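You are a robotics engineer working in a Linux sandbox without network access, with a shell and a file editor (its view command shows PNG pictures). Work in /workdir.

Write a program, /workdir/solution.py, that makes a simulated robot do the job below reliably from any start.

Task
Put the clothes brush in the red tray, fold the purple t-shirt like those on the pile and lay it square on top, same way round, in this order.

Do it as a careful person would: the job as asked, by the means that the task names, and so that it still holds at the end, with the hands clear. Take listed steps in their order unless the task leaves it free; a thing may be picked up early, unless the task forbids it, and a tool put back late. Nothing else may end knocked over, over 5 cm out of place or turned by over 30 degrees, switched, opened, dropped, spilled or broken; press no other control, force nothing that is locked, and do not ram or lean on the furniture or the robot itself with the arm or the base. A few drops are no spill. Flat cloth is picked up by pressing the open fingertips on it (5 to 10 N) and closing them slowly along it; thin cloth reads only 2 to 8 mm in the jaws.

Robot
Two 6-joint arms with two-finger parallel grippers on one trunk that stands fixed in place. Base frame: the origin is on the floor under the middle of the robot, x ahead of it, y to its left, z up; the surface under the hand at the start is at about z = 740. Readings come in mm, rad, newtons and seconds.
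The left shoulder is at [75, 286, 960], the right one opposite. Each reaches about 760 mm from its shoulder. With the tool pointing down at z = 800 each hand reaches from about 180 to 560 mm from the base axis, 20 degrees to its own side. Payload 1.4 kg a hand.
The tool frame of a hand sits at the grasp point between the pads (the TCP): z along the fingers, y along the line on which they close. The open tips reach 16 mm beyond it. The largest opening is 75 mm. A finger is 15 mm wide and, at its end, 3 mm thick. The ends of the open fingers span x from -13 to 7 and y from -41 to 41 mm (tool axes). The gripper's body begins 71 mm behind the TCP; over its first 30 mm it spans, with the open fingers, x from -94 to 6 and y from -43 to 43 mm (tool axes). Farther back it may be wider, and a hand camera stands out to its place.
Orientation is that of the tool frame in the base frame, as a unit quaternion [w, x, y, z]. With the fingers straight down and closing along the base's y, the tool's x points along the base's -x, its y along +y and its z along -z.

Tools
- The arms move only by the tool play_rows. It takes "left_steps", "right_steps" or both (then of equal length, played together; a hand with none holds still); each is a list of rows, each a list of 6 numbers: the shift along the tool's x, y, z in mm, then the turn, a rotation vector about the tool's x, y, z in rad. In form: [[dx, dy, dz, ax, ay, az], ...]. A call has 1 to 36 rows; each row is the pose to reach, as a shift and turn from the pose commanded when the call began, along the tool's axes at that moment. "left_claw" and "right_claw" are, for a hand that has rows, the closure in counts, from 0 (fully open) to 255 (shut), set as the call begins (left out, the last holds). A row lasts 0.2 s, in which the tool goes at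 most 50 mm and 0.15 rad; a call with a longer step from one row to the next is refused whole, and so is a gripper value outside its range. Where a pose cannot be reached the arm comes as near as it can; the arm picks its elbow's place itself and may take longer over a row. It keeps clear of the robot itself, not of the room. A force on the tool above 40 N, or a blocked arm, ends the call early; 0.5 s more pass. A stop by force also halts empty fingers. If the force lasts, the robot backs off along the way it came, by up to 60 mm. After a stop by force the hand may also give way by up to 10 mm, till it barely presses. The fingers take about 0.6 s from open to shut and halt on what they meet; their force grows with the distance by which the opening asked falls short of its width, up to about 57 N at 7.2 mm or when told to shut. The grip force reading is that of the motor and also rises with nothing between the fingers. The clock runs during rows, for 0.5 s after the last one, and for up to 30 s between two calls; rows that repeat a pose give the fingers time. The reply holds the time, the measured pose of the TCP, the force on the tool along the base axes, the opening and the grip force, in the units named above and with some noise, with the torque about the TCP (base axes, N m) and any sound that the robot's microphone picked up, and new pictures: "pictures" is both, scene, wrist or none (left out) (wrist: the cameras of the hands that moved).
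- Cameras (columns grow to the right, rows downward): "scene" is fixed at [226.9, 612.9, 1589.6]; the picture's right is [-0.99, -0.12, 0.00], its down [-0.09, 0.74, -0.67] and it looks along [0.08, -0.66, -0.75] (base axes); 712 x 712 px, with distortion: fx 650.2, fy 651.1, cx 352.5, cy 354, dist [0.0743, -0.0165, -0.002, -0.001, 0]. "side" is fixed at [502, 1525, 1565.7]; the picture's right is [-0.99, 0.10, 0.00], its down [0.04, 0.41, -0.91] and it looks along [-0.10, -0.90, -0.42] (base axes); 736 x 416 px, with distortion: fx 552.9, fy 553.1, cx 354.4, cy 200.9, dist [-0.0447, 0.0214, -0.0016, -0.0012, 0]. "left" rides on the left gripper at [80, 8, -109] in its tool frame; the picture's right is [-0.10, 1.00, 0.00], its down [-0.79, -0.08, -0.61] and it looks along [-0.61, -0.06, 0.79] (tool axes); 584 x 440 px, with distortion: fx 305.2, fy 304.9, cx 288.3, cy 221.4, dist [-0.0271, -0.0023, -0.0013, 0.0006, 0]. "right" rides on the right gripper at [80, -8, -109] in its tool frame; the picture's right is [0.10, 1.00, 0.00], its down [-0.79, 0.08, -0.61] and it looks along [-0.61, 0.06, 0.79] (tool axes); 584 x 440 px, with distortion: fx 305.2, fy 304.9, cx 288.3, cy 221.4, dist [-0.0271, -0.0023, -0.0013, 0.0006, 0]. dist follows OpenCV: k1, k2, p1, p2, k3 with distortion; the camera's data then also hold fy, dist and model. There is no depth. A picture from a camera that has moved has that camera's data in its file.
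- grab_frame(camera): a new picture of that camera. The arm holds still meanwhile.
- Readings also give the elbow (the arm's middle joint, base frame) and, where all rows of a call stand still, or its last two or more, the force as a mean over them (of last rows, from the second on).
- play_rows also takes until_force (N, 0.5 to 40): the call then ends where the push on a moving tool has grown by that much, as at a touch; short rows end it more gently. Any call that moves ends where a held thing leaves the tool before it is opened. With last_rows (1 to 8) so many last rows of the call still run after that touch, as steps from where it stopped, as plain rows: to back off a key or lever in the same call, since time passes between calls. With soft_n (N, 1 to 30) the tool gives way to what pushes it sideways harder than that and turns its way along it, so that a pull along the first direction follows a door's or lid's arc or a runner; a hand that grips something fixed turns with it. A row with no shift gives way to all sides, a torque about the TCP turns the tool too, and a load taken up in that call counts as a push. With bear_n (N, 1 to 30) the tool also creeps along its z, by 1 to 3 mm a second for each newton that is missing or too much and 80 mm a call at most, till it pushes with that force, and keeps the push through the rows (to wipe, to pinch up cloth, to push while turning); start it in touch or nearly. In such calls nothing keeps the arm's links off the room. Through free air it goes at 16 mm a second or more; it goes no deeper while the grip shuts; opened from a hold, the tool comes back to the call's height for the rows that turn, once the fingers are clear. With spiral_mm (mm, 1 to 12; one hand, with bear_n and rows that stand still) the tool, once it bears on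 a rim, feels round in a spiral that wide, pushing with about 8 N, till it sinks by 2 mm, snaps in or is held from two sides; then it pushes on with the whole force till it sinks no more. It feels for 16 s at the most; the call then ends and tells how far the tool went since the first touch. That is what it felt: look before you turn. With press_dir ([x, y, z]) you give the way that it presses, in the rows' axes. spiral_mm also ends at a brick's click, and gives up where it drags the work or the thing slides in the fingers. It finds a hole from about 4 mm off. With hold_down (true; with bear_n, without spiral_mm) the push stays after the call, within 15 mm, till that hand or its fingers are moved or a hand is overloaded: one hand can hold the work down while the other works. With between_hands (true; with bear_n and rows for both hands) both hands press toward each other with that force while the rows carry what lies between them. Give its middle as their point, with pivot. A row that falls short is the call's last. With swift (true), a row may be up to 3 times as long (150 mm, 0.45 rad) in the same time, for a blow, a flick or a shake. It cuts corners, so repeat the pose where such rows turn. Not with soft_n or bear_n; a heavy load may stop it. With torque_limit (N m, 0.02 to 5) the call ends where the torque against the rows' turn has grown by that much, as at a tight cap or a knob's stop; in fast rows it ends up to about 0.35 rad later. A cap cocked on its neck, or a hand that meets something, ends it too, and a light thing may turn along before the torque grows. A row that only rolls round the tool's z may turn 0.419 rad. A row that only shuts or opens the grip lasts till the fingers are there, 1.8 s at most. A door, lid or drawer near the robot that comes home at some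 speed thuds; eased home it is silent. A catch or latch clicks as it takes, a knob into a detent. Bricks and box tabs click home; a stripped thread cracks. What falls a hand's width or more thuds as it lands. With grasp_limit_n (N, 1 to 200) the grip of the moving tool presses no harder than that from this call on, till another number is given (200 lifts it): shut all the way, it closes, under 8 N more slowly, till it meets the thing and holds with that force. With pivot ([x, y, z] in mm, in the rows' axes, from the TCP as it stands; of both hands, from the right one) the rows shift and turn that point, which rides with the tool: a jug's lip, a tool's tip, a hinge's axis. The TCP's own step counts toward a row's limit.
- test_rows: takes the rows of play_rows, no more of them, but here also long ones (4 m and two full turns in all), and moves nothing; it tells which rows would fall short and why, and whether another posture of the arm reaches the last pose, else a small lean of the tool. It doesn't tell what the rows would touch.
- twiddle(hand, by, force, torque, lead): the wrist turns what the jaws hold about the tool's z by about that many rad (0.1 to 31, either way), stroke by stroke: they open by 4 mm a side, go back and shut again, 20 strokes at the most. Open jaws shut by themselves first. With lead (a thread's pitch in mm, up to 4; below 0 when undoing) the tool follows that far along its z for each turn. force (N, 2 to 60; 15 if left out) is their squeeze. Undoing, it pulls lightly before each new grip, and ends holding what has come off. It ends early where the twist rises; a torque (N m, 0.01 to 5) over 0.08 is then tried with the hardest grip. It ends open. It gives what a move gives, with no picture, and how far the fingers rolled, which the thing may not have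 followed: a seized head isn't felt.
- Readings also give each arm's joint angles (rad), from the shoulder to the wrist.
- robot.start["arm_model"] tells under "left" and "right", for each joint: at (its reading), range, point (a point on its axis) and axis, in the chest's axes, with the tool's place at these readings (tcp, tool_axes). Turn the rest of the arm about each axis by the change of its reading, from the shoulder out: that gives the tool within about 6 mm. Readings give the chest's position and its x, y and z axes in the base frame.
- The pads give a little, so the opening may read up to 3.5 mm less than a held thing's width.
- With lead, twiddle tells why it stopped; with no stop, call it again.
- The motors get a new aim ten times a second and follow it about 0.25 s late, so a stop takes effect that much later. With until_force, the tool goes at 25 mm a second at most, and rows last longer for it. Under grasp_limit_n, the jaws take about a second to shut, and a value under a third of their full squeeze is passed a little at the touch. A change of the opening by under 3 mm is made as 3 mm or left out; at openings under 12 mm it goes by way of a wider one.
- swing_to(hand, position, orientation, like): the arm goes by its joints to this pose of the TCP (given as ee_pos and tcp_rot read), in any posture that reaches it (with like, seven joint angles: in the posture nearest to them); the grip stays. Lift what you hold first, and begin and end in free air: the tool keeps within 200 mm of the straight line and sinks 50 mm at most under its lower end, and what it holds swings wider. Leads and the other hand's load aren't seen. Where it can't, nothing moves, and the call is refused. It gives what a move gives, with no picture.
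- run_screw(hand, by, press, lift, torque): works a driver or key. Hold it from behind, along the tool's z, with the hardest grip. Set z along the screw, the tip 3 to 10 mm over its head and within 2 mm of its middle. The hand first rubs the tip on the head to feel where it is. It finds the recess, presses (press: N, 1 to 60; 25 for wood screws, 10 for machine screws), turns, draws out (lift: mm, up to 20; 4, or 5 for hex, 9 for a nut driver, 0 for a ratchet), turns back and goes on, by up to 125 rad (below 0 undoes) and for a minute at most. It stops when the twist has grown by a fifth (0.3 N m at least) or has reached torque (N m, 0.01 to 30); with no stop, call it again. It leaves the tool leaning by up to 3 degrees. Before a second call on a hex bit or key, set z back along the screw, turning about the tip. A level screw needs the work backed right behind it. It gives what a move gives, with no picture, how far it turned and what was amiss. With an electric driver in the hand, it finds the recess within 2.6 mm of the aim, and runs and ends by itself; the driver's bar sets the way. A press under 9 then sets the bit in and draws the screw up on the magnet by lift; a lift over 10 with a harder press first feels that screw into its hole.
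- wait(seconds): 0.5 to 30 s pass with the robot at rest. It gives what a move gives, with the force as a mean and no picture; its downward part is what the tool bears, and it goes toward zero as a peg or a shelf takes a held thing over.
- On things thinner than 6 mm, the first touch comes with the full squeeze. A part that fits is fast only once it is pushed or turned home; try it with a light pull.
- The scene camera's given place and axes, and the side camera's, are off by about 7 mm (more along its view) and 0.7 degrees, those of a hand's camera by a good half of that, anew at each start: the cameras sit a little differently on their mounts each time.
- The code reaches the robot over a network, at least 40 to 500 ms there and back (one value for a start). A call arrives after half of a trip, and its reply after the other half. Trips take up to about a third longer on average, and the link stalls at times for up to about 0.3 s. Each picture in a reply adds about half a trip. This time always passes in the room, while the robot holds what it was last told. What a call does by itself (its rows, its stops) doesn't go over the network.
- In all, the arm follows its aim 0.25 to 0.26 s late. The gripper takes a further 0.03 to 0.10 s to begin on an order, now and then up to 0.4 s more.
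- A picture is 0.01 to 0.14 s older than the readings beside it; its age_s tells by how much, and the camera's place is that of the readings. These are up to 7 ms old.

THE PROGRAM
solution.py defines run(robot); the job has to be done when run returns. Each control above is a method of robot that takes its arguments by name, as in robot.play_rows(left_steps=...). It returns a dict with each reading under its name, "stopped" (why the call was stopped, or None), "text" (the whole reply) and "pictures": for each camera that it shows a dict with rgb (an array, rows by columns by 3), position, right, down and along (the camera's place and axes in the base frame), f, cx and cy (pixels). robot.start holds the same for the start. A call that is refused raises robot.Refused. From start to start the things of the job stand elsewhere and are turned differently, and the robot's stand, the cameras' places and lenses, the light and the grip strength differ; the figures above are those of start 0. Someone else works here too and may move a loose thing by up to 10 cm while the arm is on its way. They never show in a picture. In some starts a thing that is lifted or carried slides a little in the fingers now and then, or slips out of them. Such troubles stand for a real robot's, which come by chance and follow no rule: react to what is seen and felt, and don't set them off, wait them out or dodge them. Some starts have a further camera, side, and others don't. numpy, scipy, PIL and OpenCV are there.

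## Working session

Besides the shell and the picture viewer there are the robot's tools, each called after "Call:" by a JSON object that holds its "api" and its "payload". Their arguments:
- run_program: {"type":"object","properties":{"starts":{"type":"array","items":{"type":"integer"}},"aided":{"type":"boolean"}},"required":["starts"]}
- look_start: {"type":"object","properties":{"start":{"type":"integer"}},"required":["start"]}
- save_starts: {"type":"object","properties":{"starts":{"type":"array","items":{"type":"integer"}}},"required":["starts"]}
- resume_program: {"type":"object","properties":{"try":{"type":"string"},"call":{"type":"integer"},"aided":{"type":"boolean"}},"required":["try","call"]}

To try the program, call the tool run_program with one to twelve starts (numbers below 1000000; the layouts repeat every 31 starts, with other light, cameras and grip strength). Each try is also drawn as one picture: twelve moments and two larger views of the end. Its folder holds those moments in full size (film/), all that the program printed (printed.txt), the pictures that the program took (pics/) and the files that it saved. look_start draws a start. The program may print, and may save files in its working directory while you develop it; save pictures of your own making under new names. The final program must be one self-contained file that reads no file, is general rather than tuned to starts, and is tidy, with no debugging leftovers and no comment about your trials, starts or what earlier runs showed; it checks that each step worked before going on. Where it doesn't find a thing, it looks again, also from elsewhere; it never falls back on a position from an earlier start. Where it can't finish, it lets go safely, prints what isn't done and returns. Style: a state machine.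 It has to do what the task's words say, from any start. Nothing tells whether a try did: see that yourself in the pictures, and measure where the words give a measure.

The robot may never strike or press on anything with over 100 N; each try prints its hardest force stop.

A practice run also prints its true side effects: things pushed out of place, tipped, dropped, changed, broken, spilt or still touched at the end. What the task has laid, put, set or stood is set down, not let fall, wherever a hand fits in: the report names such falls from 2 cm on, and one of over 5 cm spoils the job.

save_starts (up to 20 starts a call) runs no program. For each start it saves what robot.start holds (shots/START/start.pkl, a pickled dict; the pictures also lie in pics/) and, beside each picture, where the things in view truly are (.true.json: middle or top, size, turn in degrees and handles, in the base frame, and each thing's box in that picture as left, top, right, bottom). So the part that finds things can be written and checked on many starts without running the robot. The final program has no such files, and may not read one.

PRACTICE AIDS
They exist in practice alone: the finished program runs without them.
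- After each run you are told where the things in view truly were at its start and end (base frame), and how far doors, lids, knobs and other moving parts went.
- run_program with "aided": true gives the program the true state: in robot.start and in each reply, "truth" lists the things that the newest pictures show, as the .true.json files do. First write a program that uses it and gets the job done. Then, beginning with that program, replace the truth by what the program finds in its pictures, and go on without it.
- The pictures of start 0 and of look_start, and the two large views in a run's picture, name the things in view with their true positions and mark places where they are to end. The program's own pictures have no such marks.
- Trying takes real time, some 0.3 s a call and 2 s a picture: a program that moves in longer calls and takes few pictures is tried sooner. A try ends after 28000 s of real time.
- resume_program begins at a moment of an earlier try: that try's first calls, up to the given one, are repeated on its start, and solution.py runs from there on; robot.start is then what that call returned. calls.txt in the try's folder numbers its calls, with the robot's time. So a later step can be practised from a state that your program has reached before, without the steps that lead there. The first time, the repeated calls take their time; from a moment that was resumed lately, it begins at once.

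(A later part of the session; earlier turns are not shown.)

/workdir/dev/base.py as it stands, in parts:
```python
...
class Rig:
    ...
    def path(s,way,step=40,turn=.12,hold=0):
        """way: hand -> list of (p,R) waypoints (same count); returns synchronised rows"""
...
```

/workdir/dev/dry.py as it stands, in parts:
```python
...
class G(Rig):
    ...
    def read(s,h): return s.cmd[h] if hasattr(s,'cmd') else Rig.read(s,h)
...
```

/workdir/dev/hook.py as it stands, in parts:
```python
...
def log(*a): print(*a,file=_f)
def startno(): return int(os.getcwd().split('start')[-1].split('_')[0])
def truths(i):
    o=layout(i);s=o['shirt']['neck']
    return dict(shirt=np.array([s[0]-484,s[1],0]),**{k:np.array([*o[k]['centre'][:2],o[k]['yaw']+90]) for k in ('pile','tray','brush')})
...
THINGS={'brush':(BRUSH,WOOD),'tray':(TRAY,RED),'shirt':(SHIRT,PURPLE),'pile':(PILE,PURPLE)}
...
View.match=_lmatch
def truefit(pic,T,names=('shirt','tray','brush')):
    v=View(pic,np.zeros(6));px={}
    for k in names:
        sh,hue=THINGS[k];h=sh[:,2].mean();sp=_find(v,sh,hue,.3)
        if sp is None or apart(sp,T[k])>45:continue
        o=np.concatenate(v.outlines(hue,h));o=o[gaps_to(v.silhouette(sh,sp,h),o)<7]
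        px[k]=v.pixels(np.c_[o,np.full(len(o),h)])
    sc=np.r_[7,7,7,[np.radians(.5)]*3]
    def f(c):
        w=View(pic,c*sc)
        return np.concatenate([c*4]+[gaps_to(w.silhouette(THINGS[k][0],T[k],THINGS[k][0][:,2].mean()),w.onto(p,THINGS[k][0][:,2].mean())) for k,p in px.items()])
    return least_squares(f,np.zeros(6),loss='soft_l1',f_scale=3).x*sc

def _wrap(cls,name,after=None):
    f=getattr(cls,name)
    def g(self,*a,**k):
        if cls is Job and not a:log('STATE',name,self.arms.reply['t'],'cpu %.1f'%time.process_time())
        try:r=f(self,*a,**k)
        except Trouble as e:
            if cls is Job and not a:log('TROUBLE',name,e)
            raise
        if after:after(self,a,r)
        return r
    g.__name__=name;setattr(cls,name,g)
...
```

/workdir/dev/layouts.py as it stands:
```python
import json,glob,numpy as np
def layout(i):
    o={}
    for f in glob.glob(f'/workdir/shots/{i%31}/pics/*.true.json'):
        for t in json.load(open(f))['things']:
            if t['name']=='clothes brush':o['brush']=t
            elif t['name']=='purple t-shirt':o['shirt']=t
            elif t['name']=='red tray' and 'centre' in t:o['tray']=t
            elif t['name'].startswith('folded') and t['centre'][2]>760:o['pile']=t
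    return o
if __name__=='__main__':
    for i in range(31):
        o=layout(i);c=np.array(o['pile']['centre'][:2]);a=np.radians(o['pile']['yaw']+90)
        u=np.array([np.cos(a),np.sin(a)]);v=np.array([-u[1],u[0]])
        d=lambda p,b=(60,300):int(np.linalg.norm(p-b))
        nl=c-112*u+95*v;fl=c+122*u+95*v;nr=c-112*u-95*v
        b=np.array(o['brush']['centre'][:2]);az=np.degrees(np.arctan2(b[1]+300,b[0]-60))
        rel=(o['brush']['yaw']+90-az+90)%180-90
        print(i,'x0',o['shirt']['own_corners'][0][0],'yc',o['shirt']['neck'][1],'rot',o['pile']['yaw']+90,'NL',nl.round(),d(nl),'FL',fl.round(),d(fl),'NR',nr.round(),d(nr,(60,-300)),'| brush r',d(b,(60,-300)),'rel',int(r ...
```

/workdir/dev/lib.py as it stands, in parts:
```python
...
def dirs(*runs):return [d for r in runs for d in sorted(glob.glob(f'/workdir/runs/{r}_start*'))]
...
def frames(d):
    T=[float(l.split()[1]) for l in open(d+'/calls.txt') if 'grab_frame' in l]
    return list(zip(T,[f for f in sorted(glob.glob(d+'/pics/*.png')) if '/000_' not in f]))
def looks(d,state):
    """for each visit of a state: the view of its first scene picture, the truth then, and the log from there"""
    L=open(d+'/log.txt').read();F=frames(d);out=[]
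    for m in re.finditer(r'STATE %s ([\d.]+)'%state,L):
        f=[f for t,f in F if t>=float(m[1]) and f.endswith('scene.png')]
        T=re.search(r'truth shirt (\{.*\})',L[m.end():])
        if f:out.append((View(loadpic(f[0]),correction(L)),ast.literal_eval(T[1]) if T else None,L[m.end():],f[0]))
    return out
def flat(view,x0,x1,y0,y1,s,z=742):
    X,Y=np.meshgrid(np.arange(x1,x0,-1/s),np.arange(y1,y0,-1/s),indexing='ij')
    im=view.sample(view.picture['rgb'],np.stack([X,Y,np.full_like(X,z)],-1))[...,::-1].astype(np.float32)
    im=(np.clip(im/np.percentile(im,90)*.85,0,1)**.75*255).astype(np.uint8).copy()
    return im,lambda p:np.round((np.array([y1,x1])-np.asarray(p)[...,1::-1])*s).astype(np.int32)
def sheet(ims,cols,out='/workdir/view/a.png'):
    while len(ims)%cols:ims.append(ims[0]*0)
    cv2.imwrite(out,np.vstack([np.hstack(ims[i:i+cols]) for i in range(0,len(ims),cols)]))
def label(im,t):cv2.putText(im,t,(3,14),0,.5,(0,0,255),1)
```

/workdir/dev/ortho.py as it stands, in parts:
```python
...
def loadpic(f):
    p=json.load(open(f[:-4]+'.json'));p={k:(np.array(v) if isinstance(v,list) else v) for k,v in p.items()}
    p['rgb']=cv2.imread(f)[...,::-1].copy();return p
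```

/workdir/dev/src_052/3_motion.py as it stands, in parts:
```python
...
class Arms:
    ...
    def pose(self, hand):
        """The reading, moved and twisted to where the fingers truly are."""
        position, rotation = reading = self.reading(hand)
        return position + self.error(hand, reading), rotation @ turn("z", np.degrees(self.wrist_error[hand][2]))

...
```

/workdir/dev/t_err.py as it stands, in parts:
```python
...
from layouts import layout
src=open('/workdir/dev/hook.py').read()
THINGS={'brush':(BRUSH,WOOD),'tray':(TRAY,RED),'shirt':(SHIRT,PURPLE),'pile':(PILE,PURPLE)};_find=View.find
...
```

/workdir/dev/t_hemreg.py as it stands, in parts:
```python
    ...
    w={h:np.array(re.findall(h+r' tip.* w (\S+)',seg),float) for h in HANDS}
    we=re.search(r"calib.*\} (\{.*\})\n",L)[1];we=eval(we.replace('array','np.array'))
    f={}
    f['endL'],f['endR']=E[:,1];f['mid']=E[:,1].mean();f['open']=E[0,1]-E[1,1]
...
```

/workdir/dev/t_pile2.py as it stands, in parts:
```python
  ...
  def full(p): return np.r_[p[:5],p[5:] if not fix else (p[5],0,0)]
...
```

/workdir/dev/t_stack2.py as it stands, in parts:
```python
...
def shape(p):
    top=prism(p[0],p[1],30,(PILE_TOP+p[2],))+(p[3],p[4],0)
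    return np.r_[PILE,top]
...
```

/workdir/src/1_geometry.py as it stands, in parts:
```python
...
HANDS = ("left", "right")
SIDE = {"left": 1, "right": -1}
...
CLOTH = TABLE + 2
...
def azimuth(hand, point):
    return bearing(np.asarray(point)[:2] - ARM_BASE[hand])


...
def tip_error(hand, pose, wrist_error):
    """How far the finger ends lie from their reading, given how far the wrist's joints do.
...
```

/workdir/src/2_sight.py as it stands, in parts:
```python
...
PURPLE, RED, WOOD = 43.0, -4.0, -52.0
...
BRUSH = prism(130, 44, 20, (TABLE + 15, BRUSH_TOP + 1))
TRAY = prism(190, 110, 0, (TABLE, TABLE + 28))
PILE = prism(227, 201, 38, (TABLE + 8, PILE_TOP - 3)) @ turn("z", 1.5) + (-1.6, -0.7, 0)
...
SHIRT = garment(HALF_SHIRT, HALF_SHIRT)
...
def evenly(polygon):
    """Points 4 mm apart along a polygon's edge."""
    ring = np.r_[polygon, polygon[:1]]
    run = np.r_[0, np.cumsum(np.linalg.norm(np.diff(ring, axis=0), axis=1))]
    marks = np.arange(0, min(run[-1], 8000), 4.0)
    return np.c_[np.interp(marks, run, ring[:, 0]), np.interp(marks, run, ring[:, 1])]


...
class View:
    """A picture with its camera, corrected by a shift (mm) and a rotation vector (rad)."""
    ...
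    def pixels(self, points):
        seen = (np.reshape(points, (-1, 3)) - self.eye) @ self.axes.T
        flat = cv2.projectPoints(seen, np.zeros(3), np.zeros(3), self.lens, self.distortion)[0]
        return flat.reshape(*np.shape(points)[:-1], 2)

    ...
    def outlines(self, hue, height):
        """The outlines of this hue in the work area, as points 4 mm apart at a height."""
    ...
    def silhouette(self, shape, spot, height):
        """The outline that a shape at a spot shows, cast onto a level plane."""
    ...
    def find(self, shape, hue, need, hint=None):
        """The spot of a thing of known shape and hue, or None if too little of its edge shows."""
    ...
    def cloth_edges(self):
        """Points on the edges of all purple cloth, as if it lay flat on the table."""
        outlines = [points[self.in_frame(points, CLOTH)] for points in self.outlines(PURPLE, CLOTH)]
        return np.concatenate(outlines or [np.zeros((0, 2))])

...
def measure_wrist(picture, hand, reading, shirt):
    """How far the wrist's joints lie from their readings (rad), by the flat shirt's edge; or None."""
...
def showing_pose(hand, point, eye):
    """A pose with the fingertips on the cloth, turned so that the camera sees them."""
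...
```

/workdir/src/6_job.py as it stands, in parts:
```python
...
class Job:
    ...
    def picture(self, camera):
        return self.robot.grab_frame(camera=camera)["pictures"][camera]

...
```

```bash
cd /workdir; for s in 5029 5035; do echo == $s; grep "STATE\|TROUBLE\|^find\|^calib\|overh\|^touch\|^measure\|^centred" runs/053_start$s/log.txt | cut -c1-260 | head -$([ $s = 5029 ] && echo 32 || echo 60); done; grep "truth shirt" runs/053_start5035/log.txt | cut -c1-300 | tail -5
```

```text
== 5029
STATE calibrate 0.0 cpu 0.9
find ['shirt'] [162.4  73.3  -0.9] 0.98
touch ('left', array([303.8, 161.1])) None [310.  162.8 751.4]
touch ('left', array([504.1, 177.9])) [269.5 440. ] [507.5 180.5 745.3]
touch ('left', array([402.7,  89.5])) None [407.3  90.  747.1]
touch ('left', array([312. ,  40.9])) None [316.4  41.3 756.1]
touch ('right', array([301. , -18.9])) [362.6 341.7] [303.4 -14.8 747. ]
touch ('right', array([500.7, -42. ])) [255.1 345. ] [500.6 -40.4 743.5]
calib [14.1 11.1  8.4] [-0.3 -0.5  0.2] {'left': array([-6.8, -3.8,  0. ]), 'right': array([3.1, 2.4, 0. ])} {'left': array([6.1, 9.5, 0.7]), 'right': array([-0.5,  1.3,  1.5])}
STATE find_brush 56.6 cpu 3.1
find ['brush'] [ 714.5 -306.9  -65.2] 1.0
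find ['tray'] [320.1 403.8  -0.5] 1.0
find ['pile'] [ 359.2 -338.8    2.6] 1.0
find ['shirt'] [187.4  71.3  -0.7] 1.0
STATE pass_brush 62.8 cpu 3.6
find ['brush'] [ 713.5 -302.5  -66.2] 1.0
centred right [0.8 0.3 0. ]
STATE find_brush 83.0 cpu 4.2
find ['brush'] [402.   53.1  25.8] 1.0
find ['tray'] [320.1 403.8  -0.5] 1.0
find ['pile'] [ 359.2 -338.8    2.6] 1.0
find ['shirt'] [187.4  71.3  -0.7] 1.0
STATE brush_to_tray 88.6 cpu 4.7
find ['brush'] [400.8  66.4  28. ] 1.0
centred left [-5.8 10.8  0. ]
STATE find_brush 108.0 cpu 5.1
find ['brush'] [352.4 429.2  -1.5] 1.0
find ['tray'] [320.2 404.1  -0.7] 0.96
find ['pile'] [ 359.2 -338.9    2.6] 1.0
find ['shirt'] [187.3  71.3  -0.7] 1.0
STATE find_flat_shirt 110.9 cpu 5.6
find ['shirt'] [187.4  71.3  -0.7] 1.0
== 5035
STATE calibrate 0.0 cpu 0.9
find ['shirt'] [172.3 -31.3   0.1] 0.76
touch ('left', array([312.2,  59. ])) [208.7 408.1] [312.8  57.7 743.2]
touch ('left', array([512.1,  79.3])) [271.5 342. ] [512.9  79.  742.1]
touch ('right', array([ 312.5, -121. ])) [296.  453.2] [ 316.  -120.4  745.2]
touch ('right', array([ 512.5, -140.7])) [370. 385.] [ 514.5 -141.7  744.8]
calib [ 2.8 -0.8 -0. ] [-0.3 -0.3 -0.3] {'left': array([0.4, 1.2, 0. ]), 'right': array([-0.5, -1.1,  0. ])} {'left': array([-0.8,  2.9, -0.4]), 'right': array([ 1.4, -1.1, -2. ])}
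STATE find_brush 57.5 cpu 2.6
find ['brush'] [ 618.  -464.6  -19.2] 1.0
find ['tray'] [318.6 298.1  -0.2] 0.86
find ['pile'] [ 350.6 -414.3   -9.1] 0.93
find ['shirt'] [183.5 -40.6   0.1] 0.76
STATE pass_brush 64.0 cpu 3.1
find ['brush'] [ 622.8 -472.8  -20.3] 1.0
centred right [-2.1 -5.7  0. ]
STATE find_brush 88.8 cpu 3.4
find ['brush'] [368.3  23.3  25.8] 1.0
find ['tray'] [318.7 298.2  -0.3] 0.87
find ['pile'] [ 350.5 -414.5   -8.7] 0.91
find ['shirt'] [183.5 -40.6   0.1] 0.76
STATE brush_to_tray 95.6 cpu 4.0
find ['brush'] [373.2  19.5  25.4] 1.0
centred left [ 2.4 -5.   0. ]
STATE find_brush 119.6 cpu 4.3
find ['brush'] [325.9 307.4 179.6] 1.0
find ['tray'] [318.5 298.   -0.2] 0.86
find ['pile'] [ 350.6 -414.5   -8.8] 0.91
find ['shirt'] [183.5 -40.6   0.1] 0.76
STATE find_flat_shirt 122.8 cpu 4.8
find ['shirt'] [183.5 -40.5   0.1] 0.76
STATE fold_side 122.8 cpu 4.9
STATE find_flat_shirt 148.9 cpu 5.4
find ['onceL'] [186.3  38.3   1.3] 0.69
STATE fold_side 155.1 cpu 5.6
STATE find_strip 179.4 cpu 6.0
find ['strip'] [182.3  17.1   1.8] 0.81
find ['pile'] [ 350.5 -414.4   -8.9] 0.92
measure (array([169.5,  14.4,   1.1]), np.float64(167.14874190606338))
STATE fetch_pile 184.5 cpu 6.6
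STATE find_strip 204.8 cpu 6.8
find ['strip'] [182.3  17.2   1.8] 0.81
find ['pile'] [ 365.  -212.6    3.3] 0.99
measure (array([169.5,  14.3,   1.1]), np.float64(167.2673761534749))
STATE fold_onto_pile 209.6 cpu 7.3
STATE square_shirt 240.5 cpu 7.8
STATE check_stack 286.4 cpu 8.2
find ['stack'] [ 369.4 -213.2    5.3] 0.98
overhang 18.718287948939736
STATE return_pile 286.4 cpu 8.3
STATE check_stack 309.0 cpu 8.6
find ['stack'] [ 356.3 -407.6   -9.6] 0.92
overhang 16.302518885584043
STATE check_tray 315.3 cpu 8.9
find ['brush'] [325.6 307.1 179.7] 1.0
find ['tray'] [318.4 298.   -0.3] 0.86
   truth shirt {'own_corners': [[196.0, 2.0, 741.0], [198.0, 21.0, 747.0], [590.0, 86.0, 749.0], [567.0, 21.0, 758.0]], 'corners': [[193.0, -57.0, 742.0], [662.0, -55.0, 756.0], [653.0, 118.0, 747.0], [190.0, 89.0, 747.0]], 'neck': [667.0, 27.0, 742.0], 'top_z': 769.0}
   truth shirt {'own_corners': [[440.0, -152.0, 784.0], [425.0, -229.0, 790.0], [451.0, -183.0, 788.0], [409.0, -245.0, 794.0]], 'corners': [[247.0, -301.0, 799.0], [481.0, -316.0, 783.0], [475.0, -106.0, 796.0], [229.0, -141.0, 795.0]], 'neck': [493.0, -195.0, 781.0], 'top_z': 814.0}
   truth shirt {'own_corners': [[440.0, -152.0, 784.0], [425.0, -229.0, 790.0], [451.0, -183.0, 788.0], [409.0, -245.0, 794.0]], 'corners': [[247.0, -301.0, 799.0], [481.0, -316.0, 783.0], [475.0, -106.0, 796.0], [229.0, -141.0, 795.0]], 'neck': [493.0, -195.0, 781.0], 'top_z': 814.0}
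   truth shirt {'own_corners': [[436.0, -365.0, 784.0], [402.0, -436.0, 789.0], [439.0, -397.0, 788.0], [383.0, -447.0, 794.0]], 'corners': [[430.0, -538.0, 776.0], [481.0, -327.0, 795.0], [233.0, -303.0, 795.0], [207.0, -455.0, 797.0]], 'neck': [477.0, -419.0, 781.0], 'top_z': 814.0}
   truth shirt {'own_corners': [[436.0, -365.0, 784.0], [402.0, -436.0, 789.0], [439.0, -397.0, 788.0], [383.0, -447.0, 794.0]], 'corners': [[430.0, -538.0, 776.0], [481.0, -327.0, 795.0], [233.0, -303.0, 795.0], [207.0, -455.0, 797.0]], 'neck': [477.0, -419.0, 781.0], 'top_z': 814.0}
```

```bash
cd /workdir; cat dev/t_wr3.py; cat > /tmp/t.py <<'E'
import sys;sys.path.insert(0,'/workdir/dev')
from lib import *
d=dirs('053')[0]
def reading(pic,hand):
    R=np.array([[-0.10*SIDE[hand],1,0],[-0.79,-0.08*SIDE[hand],-0.61],[-0.61,-0.06*SIDE[hand],0.79]]);U,_,V=np.linalg.svd(R);R=U@V
    A=np.array([pic['right'],pic['down'],pic['along']]);Q=A.T@R
    return np.array(pic['position'])-Q@[80,8*SIDE[hand],-109],Q
ims=[]
for hand in HANDS:
    f=[f for f in sorted(glob.glob(d+f'/pics/*_{hand}.png')) if '/000' not in f][0];pic=loadpic(f);rd=reading(pic,hand)
    im=pic['rgb'][...,::-1].copy();v=View(pic,np.zeros(6))
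    for sp in((162.4,73.3,-.9),(184,60,0)):print(hand,sp,np.degrees(measure_wrist(pic,hand,rd,np.array(sp))))
    for o in v.outlines(PURPLE,CLOTH):
        for q in v.pixels(np.c_[o,np.full(len(o),CLOTH)]):cv2.circle(im,tuple(map(int,q)),1,(0,255,255),-1)
    for sp,c in(((162.4,73.3,-.9),(0,0,255)),((184,60,0),(0,255,0))):
        e=evenly(v.silhouette(SHIRT,np.array(sp),CLOTH))
        for q in v.pixels(np.c_[e,np.full(len(e),CLOTH)]):
            if abs(q).max()<2000:cv2.circle(im,tuple(map(int,q)),1,c,-1)
    ims.append(cv2.resize(im,(730,550)))
d=dirs('053')[1]
v,T,L,f=looks(d,'find_strip')[1];im,px=flat(v,130,730,-130,170,1.2);im=im.copy()
e=v.cloth_edges()
for q in px(e):cv2.circle(im,tuple(map(int,q)),1,(0,255,255),-1)
for q in px(np.array(T['corners']+[T['neck']])):cv2.circle(im,tuple(map(int,q)),3,(0,255,0),-1)
im=cv2.rotate(im,cv2.ROTATE_90_CLOCKWISE);c=np.zeros((550,730,3),np.uint8);c[:im.shape[0],:im.shape[1]]=im;ims.append(c)
ims.append(cv2.resize(v.picture['rgb'][...,::-1],(730,550)));print(v.eye)
sheet(ims,2)
E
python3 /tmp/t.py
```

```text
import sys;sys.path.insert(0,'/workdir/dev')
from lib import *
import pickle
from layouts import layout
MT=pickle.load(open('/workdir/dev/mount.pkl','rb'))
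def reading(p,h):
    A=np.array([p['right'],p['down'],p['along']]);R=Rotation.from_matrix(A.T@np.linalg.inv(MT[h][1:].T)).as_matrix()
    return np.array(p['position'])-R@MT[h][0],R
src=open('/workdir/src/2_sight.py').read();src=src[src.index('def measure_wrist'):src.index('def showing_pose')]
exec(src.replace("    return (values * spread)[:3] if","    globals()['Q']=np.mean(misfit(values)[6:] < 3),len(pixels)\n    return (values * spread)[:3] if"))
old=pickle.load(open('/workdir/dev/wr3.pkl','rb'));D=[]
for d in dirs(*sys.argv[1:]):
    L=open(d+'/log.txt').read();n=int(d.split('start')[1])
    sh=np.array(re.findall(r"find \['shirt'\] \[(.*?)\]",L)[0].split(),float)
    s=layout(n)['shirt']['neck'];T=np.array([s[0]-484,s[1],0])
    for h in HANDS:
        p=loadpic([f for t,f in frames(d) if f.endswith(h+'.png')][0]);r=reading(p,h)
        o=[];q=[]
        for prior in (sh,T+(-40,25,0),T+(35,-30,0)):
            x=measure_wrist(p,h,r,prior);o.append(np.degrees(x) if x is not None else np.full(3,np.nan));q.append(round(float(Q[0]),2))
        ref=old[n,h][0][0];D.append([x-ref for x in o]+[q])
        if not np.all(abs(np.array(o)-ref)[:,:2]<.7) or min(q)<.75:print(n%31,n,h[0],'old',ref,'new',*o,q,Q[1])
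D=np.array(D);np.set_printoptions(precision=2);print(np.nanmedian(D,0),np.nanstd(D,0),np.nanmin(D[:,3],0))AttributeError: 'NoneType' object has no attribute 'degrees'

The above exception was the direct cause of the following exception:

Traceback (most recent call last):
  File "/tmp/t.py", line 12, in <module>
    for sp in((162.4,73.3,-.9),(184,60,0)):print(hand,sp,np.degrees(measure_wrist(pic,hand,rd,np.array(sp))))
                                                         ~~~~~~~~~~^^^^^^^^^^^^^^^^^^^^^^^^^^^^^^^^^^^^^^^^^
TypeError: loop of ufunc does not support argument 0 of type NoneType which has no callable degrees method
```

View /workdir/view/a.png

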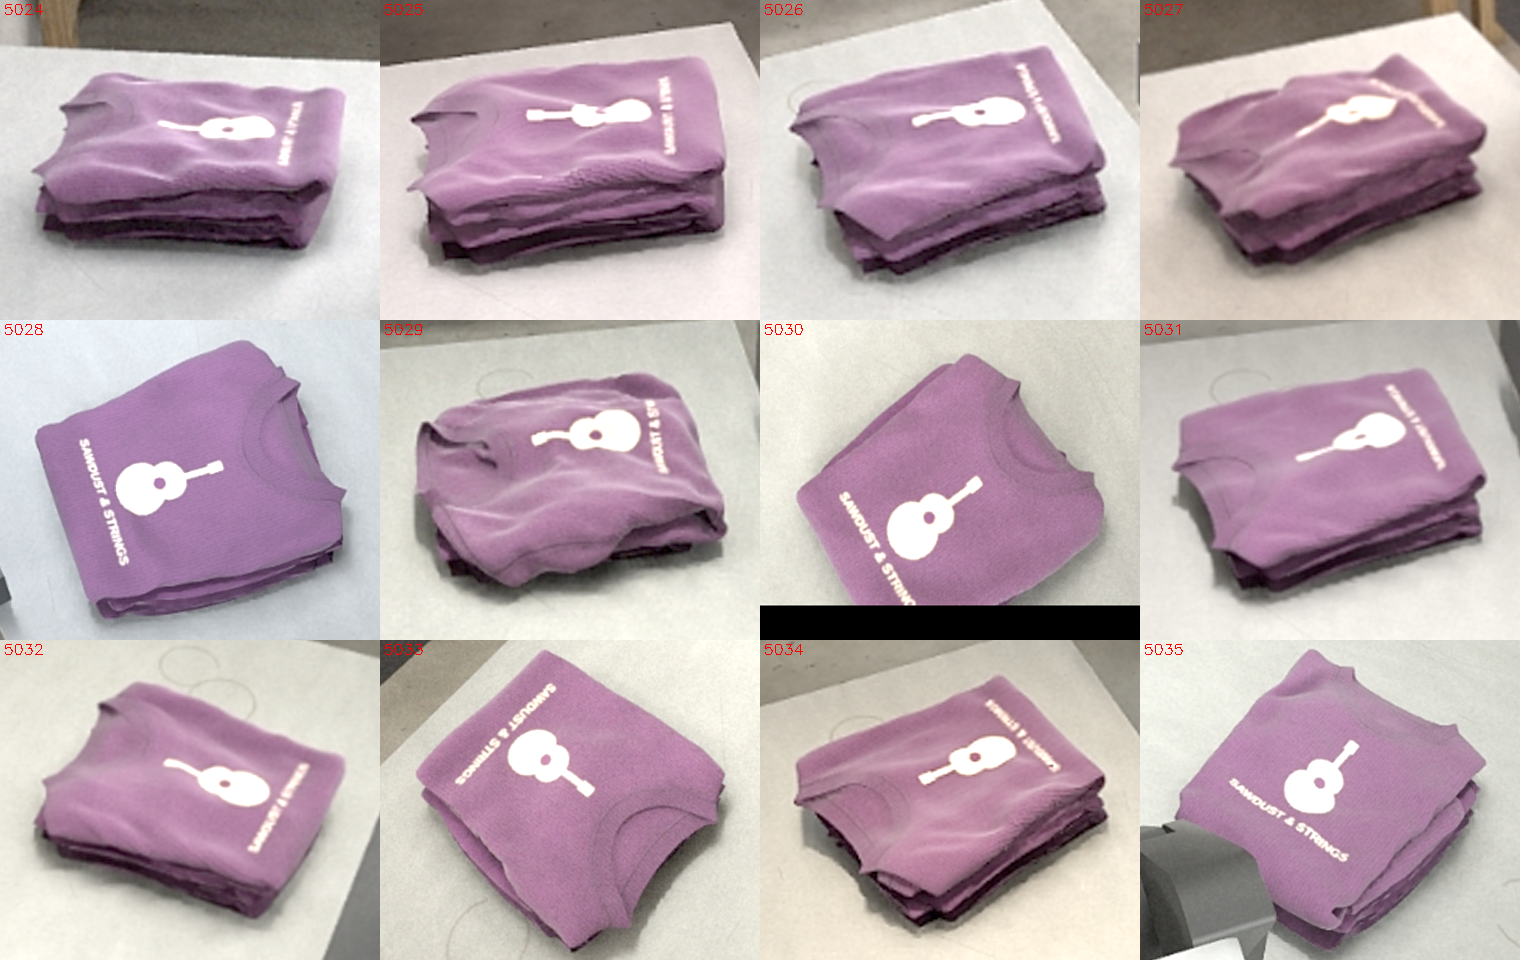

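```bash
cd /workdir; python3 - <<'E'
s=open('/tmp/t.py').read()
a=s.index('def reading');b=s.index('ims=[]')
s=s[:a]+'''import pickle
MT=pickle.load(open('/workdir/dev/mount.pkl','rb'))
def reading(p,h):
    A=np.array([p['right'],p['down'],p['along']]);R=Rotation.from_matrix(A.T@np.linalg.inv(MT[h][1:].T)).as_matrix()
    return np.array(p['position'])-R@MT[h][0],R
'''+s[b:]
s=s.replace("print(hand,sp,np.degrees(measure_wrist(pic,hand,rd,np.array(sp))))","x=measure_wrist(pic,hand,rd,np.array(sp));print(hand,sp,None if x is None else np.degrees(x))")
open('/tmp/t.py','w').write(s)
E
python3 /tmp/t.py
```

```text
left (162.4, 73.3, -0.9) None
left (184, 60, 0) [4.  8.2 0.2]
right (162.4, 73.3, -0.9) [-0.5  1.3  1.5]
right (184, 60, 0) [-0.3  1.1  0.6]
[-214.5 -564.2 1553. ]
```

View /workdir/view/a.png

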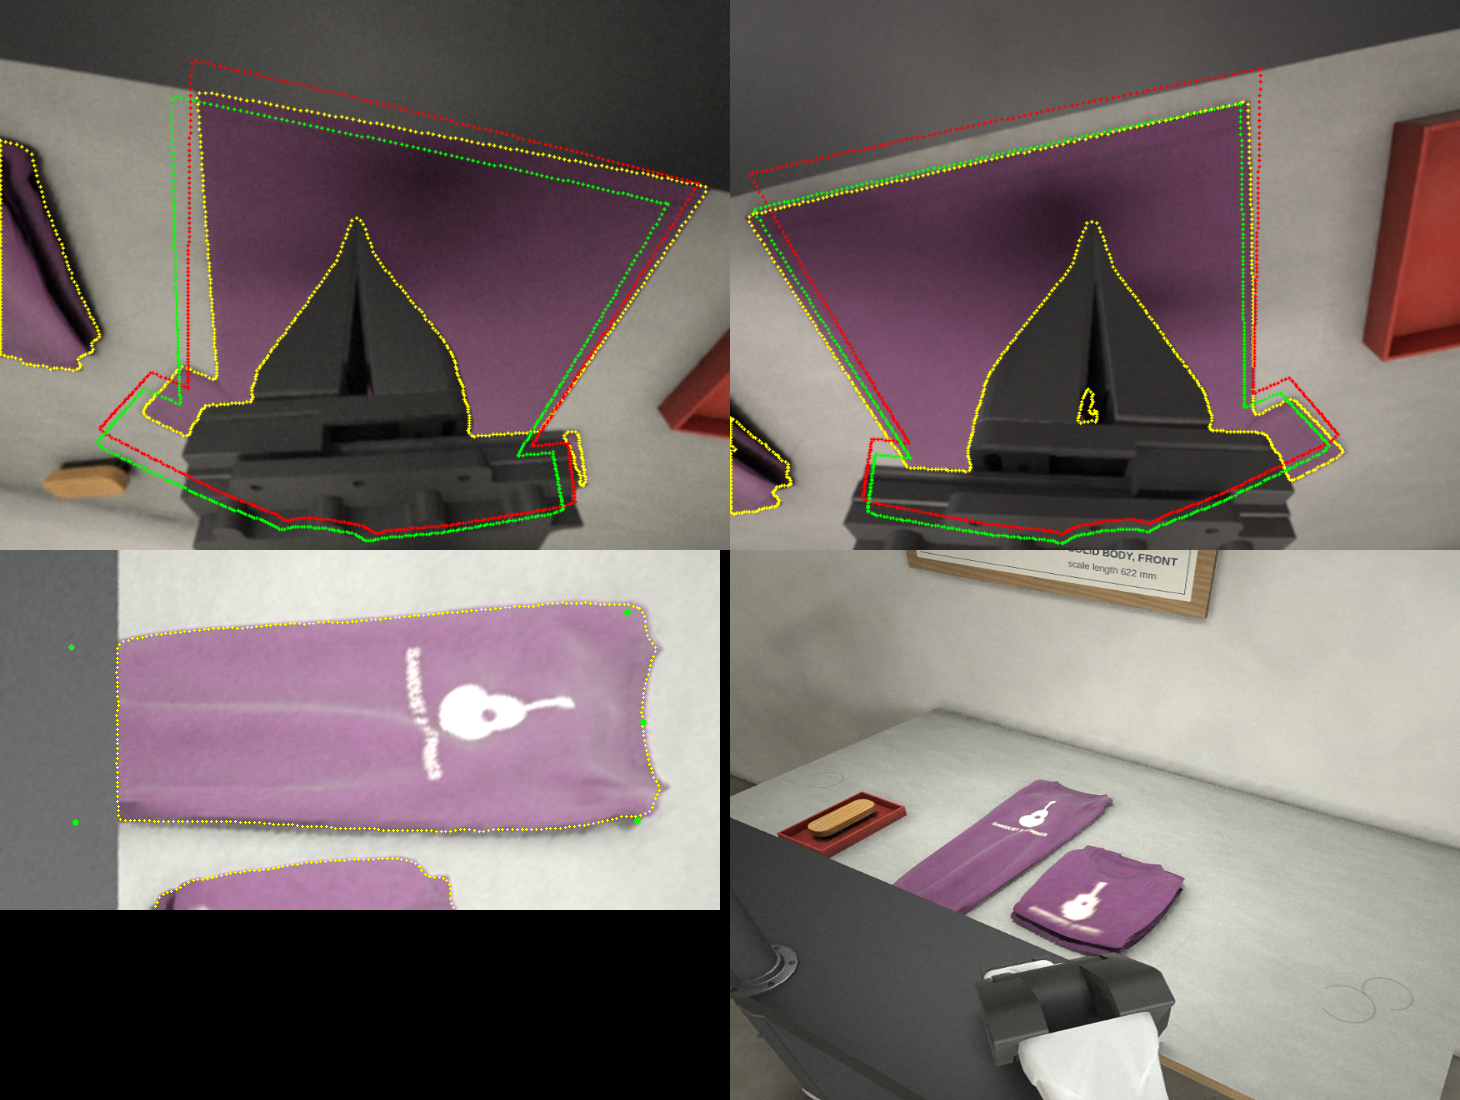

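```bash
cd /workdir; sed -n '1,/^calib/p' runs/053_start5029/log.txt | grep -v "truth\|right tip" | cut -c1-170 | head -70; cat > /tmp/t2.py <<'E'
import sys;sys.path.insert(0,'/workdir/dev')
from lib import *
W=[]
for f in sorted(glob.glob('/workdir/runs/0[345]*/log.txt')):
    m=re.search(r"calib.*\} (\{.*\})\n",open(f).read())
    if m:
        w=eval(m[1].replace('array','np.array'));W+=[(*w[h],int(f.split('start')[1][:-8]),i) for i,h in enumerate(HANDS)]
W=np.array(W);print(len(W),W[:,:3].std(0))
for k in range(3):print(k,W[np.argsort(-abs(W[:,k]))[:6]].tolist())
E
python3 /tmp/t2.py; cat dev/t_err5.py | head -60
```

```text
variant {} {'shirt': array([184.,  60.,   0.]), 'pile': array([ 359., -349.,    2.]), 'tray': array([315., 395.,   0.]), 'brush': array([ 715., -314.,  116.])}
STATE calibrate 0.0 cpu 0.9
[1] move<travel<park<look rows=11 t=2.9 real=2 stop=None
    left tip [ 84.5 571.1 905.9] off [ 0.8 -0.6  1.7] lag [0. 0. 0.] rot [ 0.2  0.4 -0. ] F [0.4, 0.6, 1.5] w 75.0 0.0
find ['shirt'] [162.4  73.3  -0.9] 0.98
[2] move<travel<gauge_wrist<calibrate rows=18 t=7.7 real=3 stop=None
    left tip [202.6  14.6 882.2] off [1.1 1.9 1. ] lag [0. 0. 0.] rot [ 0.  -0.4 -0. ] F [-1.7, 0.7, -1.0] w 0.0 36.0
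[3] move<shift<gauge_wrist<calibrate rows=3 t=9.7 real=1 stop=None
    left tip [171.9  71.1 846.8] off [ 10.9 -21.9  10.6] lag [0. 0. 0.] rot [0. 0. 0.] F [0.2, -1.2, -0.6] w 0.0 35.8
    > left hand out of reach, approached as far as the arm can: row 3 (row 3: the arm would meet the robot's body; short by 24.0 mm and 0.0 rad)
[4] move<travel<touch<g rows=14 t=13.2 real=3 stop=None
    left tip [307.3 160.5 779.8] off [ 3.5 -0.6  1.2] lag [0. 0. 0.] rot [-0.7  0.4 -0.3] F [0.6, 1.0, 2.1] w 0.0 35.9
[5] move<feel_down<touch<g rows=4 t=14.7 real=3 stop=None
    left tip [310.  162.8 751.4] off [7.1 1.6 9.8] lag [0. 0. 0.] rot [ 0.5 -1.1 -0.6] F [-1.1, -0.4, 6.7] w 0.0 35.6
[6] move<touch<g<calibrate rows=4 t=16.5 real=6 stop=None
    left tip [306.7 165.5 823.3] off [ 2.8  4.4 -0.3] lag [0. 0. 0.] rot [ 0.7  0.1 -0.5] F [0.2, 1.2, -1.5] w 0.0 35.9
touch ('left', array([303.8, 161.1])) None [310.  162.8 751.4]
[7] move<travel<touch<g rows=6 t=18.5 real=2 stop=None
    left tip [504.1 183.6 780.1] off [-0.1  5.7  1.5] lag [0. 0. 0.] rot [ 0.2  0.  -0.4] F [-4.0, 1.9, 0.2] w 0.0 35.7
[8] move<feel_down<touch<g rows=4 t=20.0 real=3 stop=None
    left tip [506.4 181.  745.9] off [3.1 3.2 4.2] lag [0. 0. 0.] rot [-0.1 -0.6 -0.6] F [-0.9, -0.5, 1.9] w 0.0 36.0
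[9] move<feel_down<touch<g rows=2 t=21.1 real=7 stop=None
    left tip [507.5 180.5 745.3] off [ 9.5  3.1 15.7] lag [0. 0. 0.] rot [ 0.6 -1.8 -0.7] F [0.0, -0.9, 4.3] w 0.0 35.9
[10] move<touch<g<calibrate rows=4 t=22.9 real=7 stop=None
    left tip [504.4 182.2 821.1] off [ 0.2  4.3 -2.6] lag [0. 0. 0.] rot [ 0.7  0.  -0.7] F [-0.1, 0.2, -1.7] w 0.0 35.7
touch ('left', array([504.1, 177.9])) [269.5 440. ] [507.5 180.5 745.3]
[11] move<travel<touch<g rows=5 t=24.8 real=1 stop=None
    left tip [404.8  89.1 781.7] off [ 2.  -0.4  3. ] lag [0. 0. 0.] rot [-0.4 -0.1 -0.9] F [-0.7, 1.5, 1.5] w 0.0 35.7
[12] move<feel_down<touch<g rows=4 t=26.3 real=3 stop=None
    left tip [405.8  90.3 747.5] off [4.  0.6 5.8] lag [0. 0. 0.] rot [-0.2 -0.4 -0.6] F [-1.3, 0.7, 3.1] w 0.0 36.0
[13] move<feel_down<touch<g rows=2 t=27.4 real=7 stop=None
    left tip [407.3  90.  747.1] off [10.6 -0.7 17.5] lag [0. 0. 0.] rot [ 0.5 -2.2 -0.9] F [-1.3, 1.3, 8.3] w 0.0 35.7
[14] move<touch<g<calibrate rows=4 t=29.2 real=7 stop=None
    left tip [403.9  94.5 822.3] off [ 1.2  5.  -1.3] lag [0. 0. 0.] rot [ 0.6 -0.1 -0.7] F [-0.2, -0.2, -0.8] w 0.0 35.6
touch ('left', array([402.7,  89.5])) None [407.3  90.  747.1]
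[15] move<travel<touch<g rows=4 t=30.8 real=1 stop=None
    left tip [316.2  42.5 780.8] off [4.3 1.6 2. ] lag [0. 0. 0.] rot [-0.1 -0.1 -0.5] F [0.4, 0.2, 1.8] w 0.0 35.9
[16] move<feel_down<touch<g rows=4 t=32.3 real=4 stop=None
    left tip [316.4  41.3 756.1] off [ 5.   0.1 14.4] lag [0. 0. 0.] rot [-0.3 -0.5 -0.7] F [-2.2, 1.6, 5.5] w 0.0 35.5
[17] move<touch<g<calibrate rows=4 t=34.1 real=6 stop=None
    left tip [314.   45.4 821.8] off [ 2.   4.4 -2. ] lag [0. 0. 0.] rot [ 0.3  0.2 -0.6] F [-0.8, 0.5, -1.0] w 0.0 36.3
touch ('left', array([312. ,  40.9])) None [316.4  41.3 756.1]
[18] move<travel<gauge_wrist<calibrate rows=27 t=40.4 real=7 stop=None
    left tip [ 82.3 575.6 901.2] off [-1.4  3.9 -3.1] lag [0. 0. 0.] rot [-0.5  0.4 -0.8] F [0.4, 1.3, 1.0] w 0.0 35.8
[19] move<shift<gauge_wrist<calibrate rows=3 t=42.1 real=2 stop=None
[20] move<travel<touch<g rows=10 t=44.9 real=3 stop=None
[21] move<feel_down<touch<g rows=4 t=46.4 real=4 stop=None
[22] move<feel_down<touch<g rows=2 t=47.5 real=10 stop=None
[23] move<touch<g<calibrate rows=4 t=49.3 real=9 stop=None
touch ('right', array([301. , -18.9])) [362.6 341.7] [303.4 -14.8 747. ]
[24] move<travel<touch<g rows=10 t=52.2 real=3 stop=None
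[25] move<feel_down<touch<g rows=4 t=53.7 real=3 stop=None
[26] move<feel_down<touch<g rows=2 t=54.8 real=9 stop=None
[27] move<touch<g<calibrate rows=4 t=56.6 real=7 stop=None
touch ('right', array([500.7, -42. ])) [255.1 345. ] [500.6 -40.4 743.5]
calib [14.1 11.1  8.4] [-0.3 -0.5  0.2] {'left': array([-6.8, -3.8,  0. ]), 'right': array([3.1, 2.4, 0. ])} {'left': array([6.1, 9.5, 0.7]), 'right': array([-0.5,  1.3, 
198 [2.2 1.9 2.6]
0 [[6.3, -2.7, -0.7, 2094.0, 1.0], [6.1, 9.5, 0.7, 5029.0, 0.0], [6.0, -2.7, 0.8, 2125.0, 1.0], [-5.9, 2.3, 1.0, 2125.0, 0.0], [5.7, -2.8, -0.8, 5008.0, 1.0], [5.5, -2.4, -0.9, 5008.0, 1.0]]
1 [[6.1, 9.5, 0.7, 5029.0, 0.0], [0.7, 4.4, 6.8, 2113.0, 0.0], [1.1, -3.8, -2.7, 2093.0, 1.0], [1.1, -3.8, -2.7, 2093.0, 1.0], [-0.5, 3.8, -2.7, 2145.0, 0.0], [1.1, -3.8, -2.7, 2093.0, 1.0]]
2 [[2.8, -0.6, -8.0, 5003.0, 0.0], [2.9, -0.7, -7.9, 5003.0, 0.0], [2.7, -0.4, -7.6, 2120.0, 0.0], [2.9, -0.6, -7.4, 2089.0, 0.0], [3.0, 3.4, 7.2, 2122.0, 0.0], [3.0, -0.7, -7.0, 2182.0, 0.0]]
"""the new calibration, offline, on recorded starts"""
import sys,pickle,warnings;sys.path.insert(0,'/workdir/dev');warnings.simplefilter('ignore')
from lib import *
from layouts import layout
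np.set_printoptions(precision=2)
data=pickle.load(open('/workdir/view/err.pkl','rb'));R={};add=lambda k,v:R.setdefault(k,[]).append(v)
for e in data:
    d=e['d'];F=[f for t,f in frames(d)];pic=loadpic([f for f in F if f.endswith('scene.png')][0]);true=View(pic,e['cam'])
    wr=[r for r in pickle.load(open('/workdir/view/wr.pkl','rb')) if r['d']==d][0]
    pics={h:loadpic([f for f in F if f.endswith(h+'.png')][0]) for h in HANDS}
    T=[(o[0],o[2],true.pixels(np.r_[tip_of(o[2])[:2]+o[3][:2],CLOTH+4])) for o in e['obs'] if o[1]=='touch' and np.isfinite(o[3][0])]
    c=np.zeros(6);w={h:np.zeros(3) for h in HANDS};spot=None
    for it in range(int(sys.argv[1])):
        spot=View(pic,c).find(SHIRT,PURPLE,.35,spot)
        for h in HANDS:
            x=measure_wrist(pics[h],h,wr[h]['pose'],spot)
            if x is None:print(d,h,it,'none')
            else:w[h]=x
        c,off=reconcile([(h,pic,px,tip_of(P)+tip_error(h,P,w[h])) for h,P,px in T])
        if it==0:w0=dict(w)
    if d.endswith('2045'):continue
    old=correction(open(d+'/log.txt').read())
    for n,p in dict(hem=(200,20,742),neck=(650,20,742),pile=(365,-222,770),brush=(650,-400,770)).items():
        px=true.pixels(np.array(p,float))
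        add('new '+n,View(pic,c).onto(px,p[2])[0]-p[:2]);add('old '+n,View(pic,old).onto(px,p[2])[0]-p[:2])
    for h in HANDS:
        add('dw '+h,np.degrees(w[h]-w0[h]));add('off '+h,off[h])
        t=np.mean([o[3][2]-tip_error(h,o[2],w[h])[2] for o in e['obs'] if o[0]==h and o[1]=='touch'])
        for o in e['obs']:
            if o[0]==h and o[1]!='touch':z=o[3][2]-tip_error(h,o[2],w[h])[2];add(o[1]+' '+h,np.array([z,z-.5*t,z-t,t]))
for k,v in sorted(R.items()):print(k,np.mean(v,0),np.std(v,0),np.abs(v).max(0))
```

```bash
cd /workdir; cat > /tmp/t.py <<'E'
import sys,pickle;sys.path.insert(0,'/workdir/dev')
from lib import *
from layouts import layout
src=open('/workdir/dev/hook.py').read();THINGS={'brush':(BRUSH,WOOD),'tray':(TRAY,RED),'shirt':(SHIRT,PURPLE),'pile':(PILE,PURPLE)};_find=View.find
exec(src[src.index('def truths'):src.index('_play=')]);exec(src[src.index('def truefit'):src.index('def _wrap')])
d=dirs('053')[0];L=open(d+'/log.txt').read();F=[f for t,f in frames(d) if f.endswith('scene.png')]
c=truefit(loadpic(F[0]),truths(5029));print(c[:3],np.degrees(c[3:]));v0=View(loadpic(F[0]),c)
print([v0.find(*THINGS[k],.4) for k in THINGS],v0.eye)
ims=[];we={'left':np.radians([6.1,9.5,.7]),'right':np.radians([-.5,1.3,1.5])}
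for f,m in zip(F[1:],re.finditer(r"touch \('(\w+)', array\(\[(.*?)\]\)\) (None|\[.*?\]) \[(.*?)\]",L)):
    h=m[1];pt=np.array(m[2].split(','),float);tip=np.array(m[4].split(),float);pose=showing_pose(h,pt,View(loadpic(f),np.zeros(6)).eye)
    e=tip_error(h,pose,we[h]);raw=tip-e;v=View(loadpic(f),c)
    print(h,'model',tip,'raw',raw,'err',e,'fingers',pose[1][:,2].round(2).tolist(),'az',round(azimuth(h,pt)),'x',pose[1][:,0].round(2).tolist())
    im,px=flat(v,tip[0]-80,tip[0]+80,tip[1]-80,tip[1]+80,3)
    cv2.circle(im,tuple(map(int,px(tip))),4,(0,255,0),1);cv2.circle(im,tuple(map(int,px(raw))),4,(0,0,255),1);label(im,h);ims.append(im)
sheet(ims,3)
E
python3 /tmp/t.py
```

```text
[7.9 5.5 4.8] [-0.5 -0.4  0.7]
[array([ 715. , -312.9,  -64.8]), array([315.2, 395. ,  -0. ]), array([183.8,  60.3,  -0.1]), array([ 360.1, -349. ,    3.2])] [ 434.9  711.4 1570.8]
left model [310.  162.8 751.4] raw [283.1 156.3 739.4] err [26.9  6.5 12. ] fingers [0.39, 0.26, -0.88] az -30 x [-0.11, 0.97, 0.24]
left model [507.5 180.5 745.3] raw [493.2 175.7 735.3] err [14.3  4.8 10. ] fingers [0.31, 0.35, -0.88] az -15 x [-0.35, 0.91, 0.24]
left model [407.3  90.  747.1] raw [383.5  83.1 736.6] err [23.8  6.9 10.5] fingers [0.4, 0.25, -0.88] az -32 x [-0.08, 0.97, 0.24]
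left model [316.4  41.3 756.1] raw [284.8  34.  744. ] err [31.6  7.3 12.1] fingers [0.13, 0.3, -0.94] az -46 x [-0.29, 0.92, 0.25]
right model [303.4 -14.8 747. ] raw [307.  -14.2 744.3] err [-3.6 -0.6  2.7] fingers [0.06, 0.61, -0.79] az 49 x [-0.72, -0.53, -0.46]
right model [500.6 -40.4 743.5] raw [501.4 -39.9 740.8] err [-0.8 -0.5  2.7] fingers [-0.03, 0.47, -0.88] az 30 x [-0.89, 0.39, 0.24]
```

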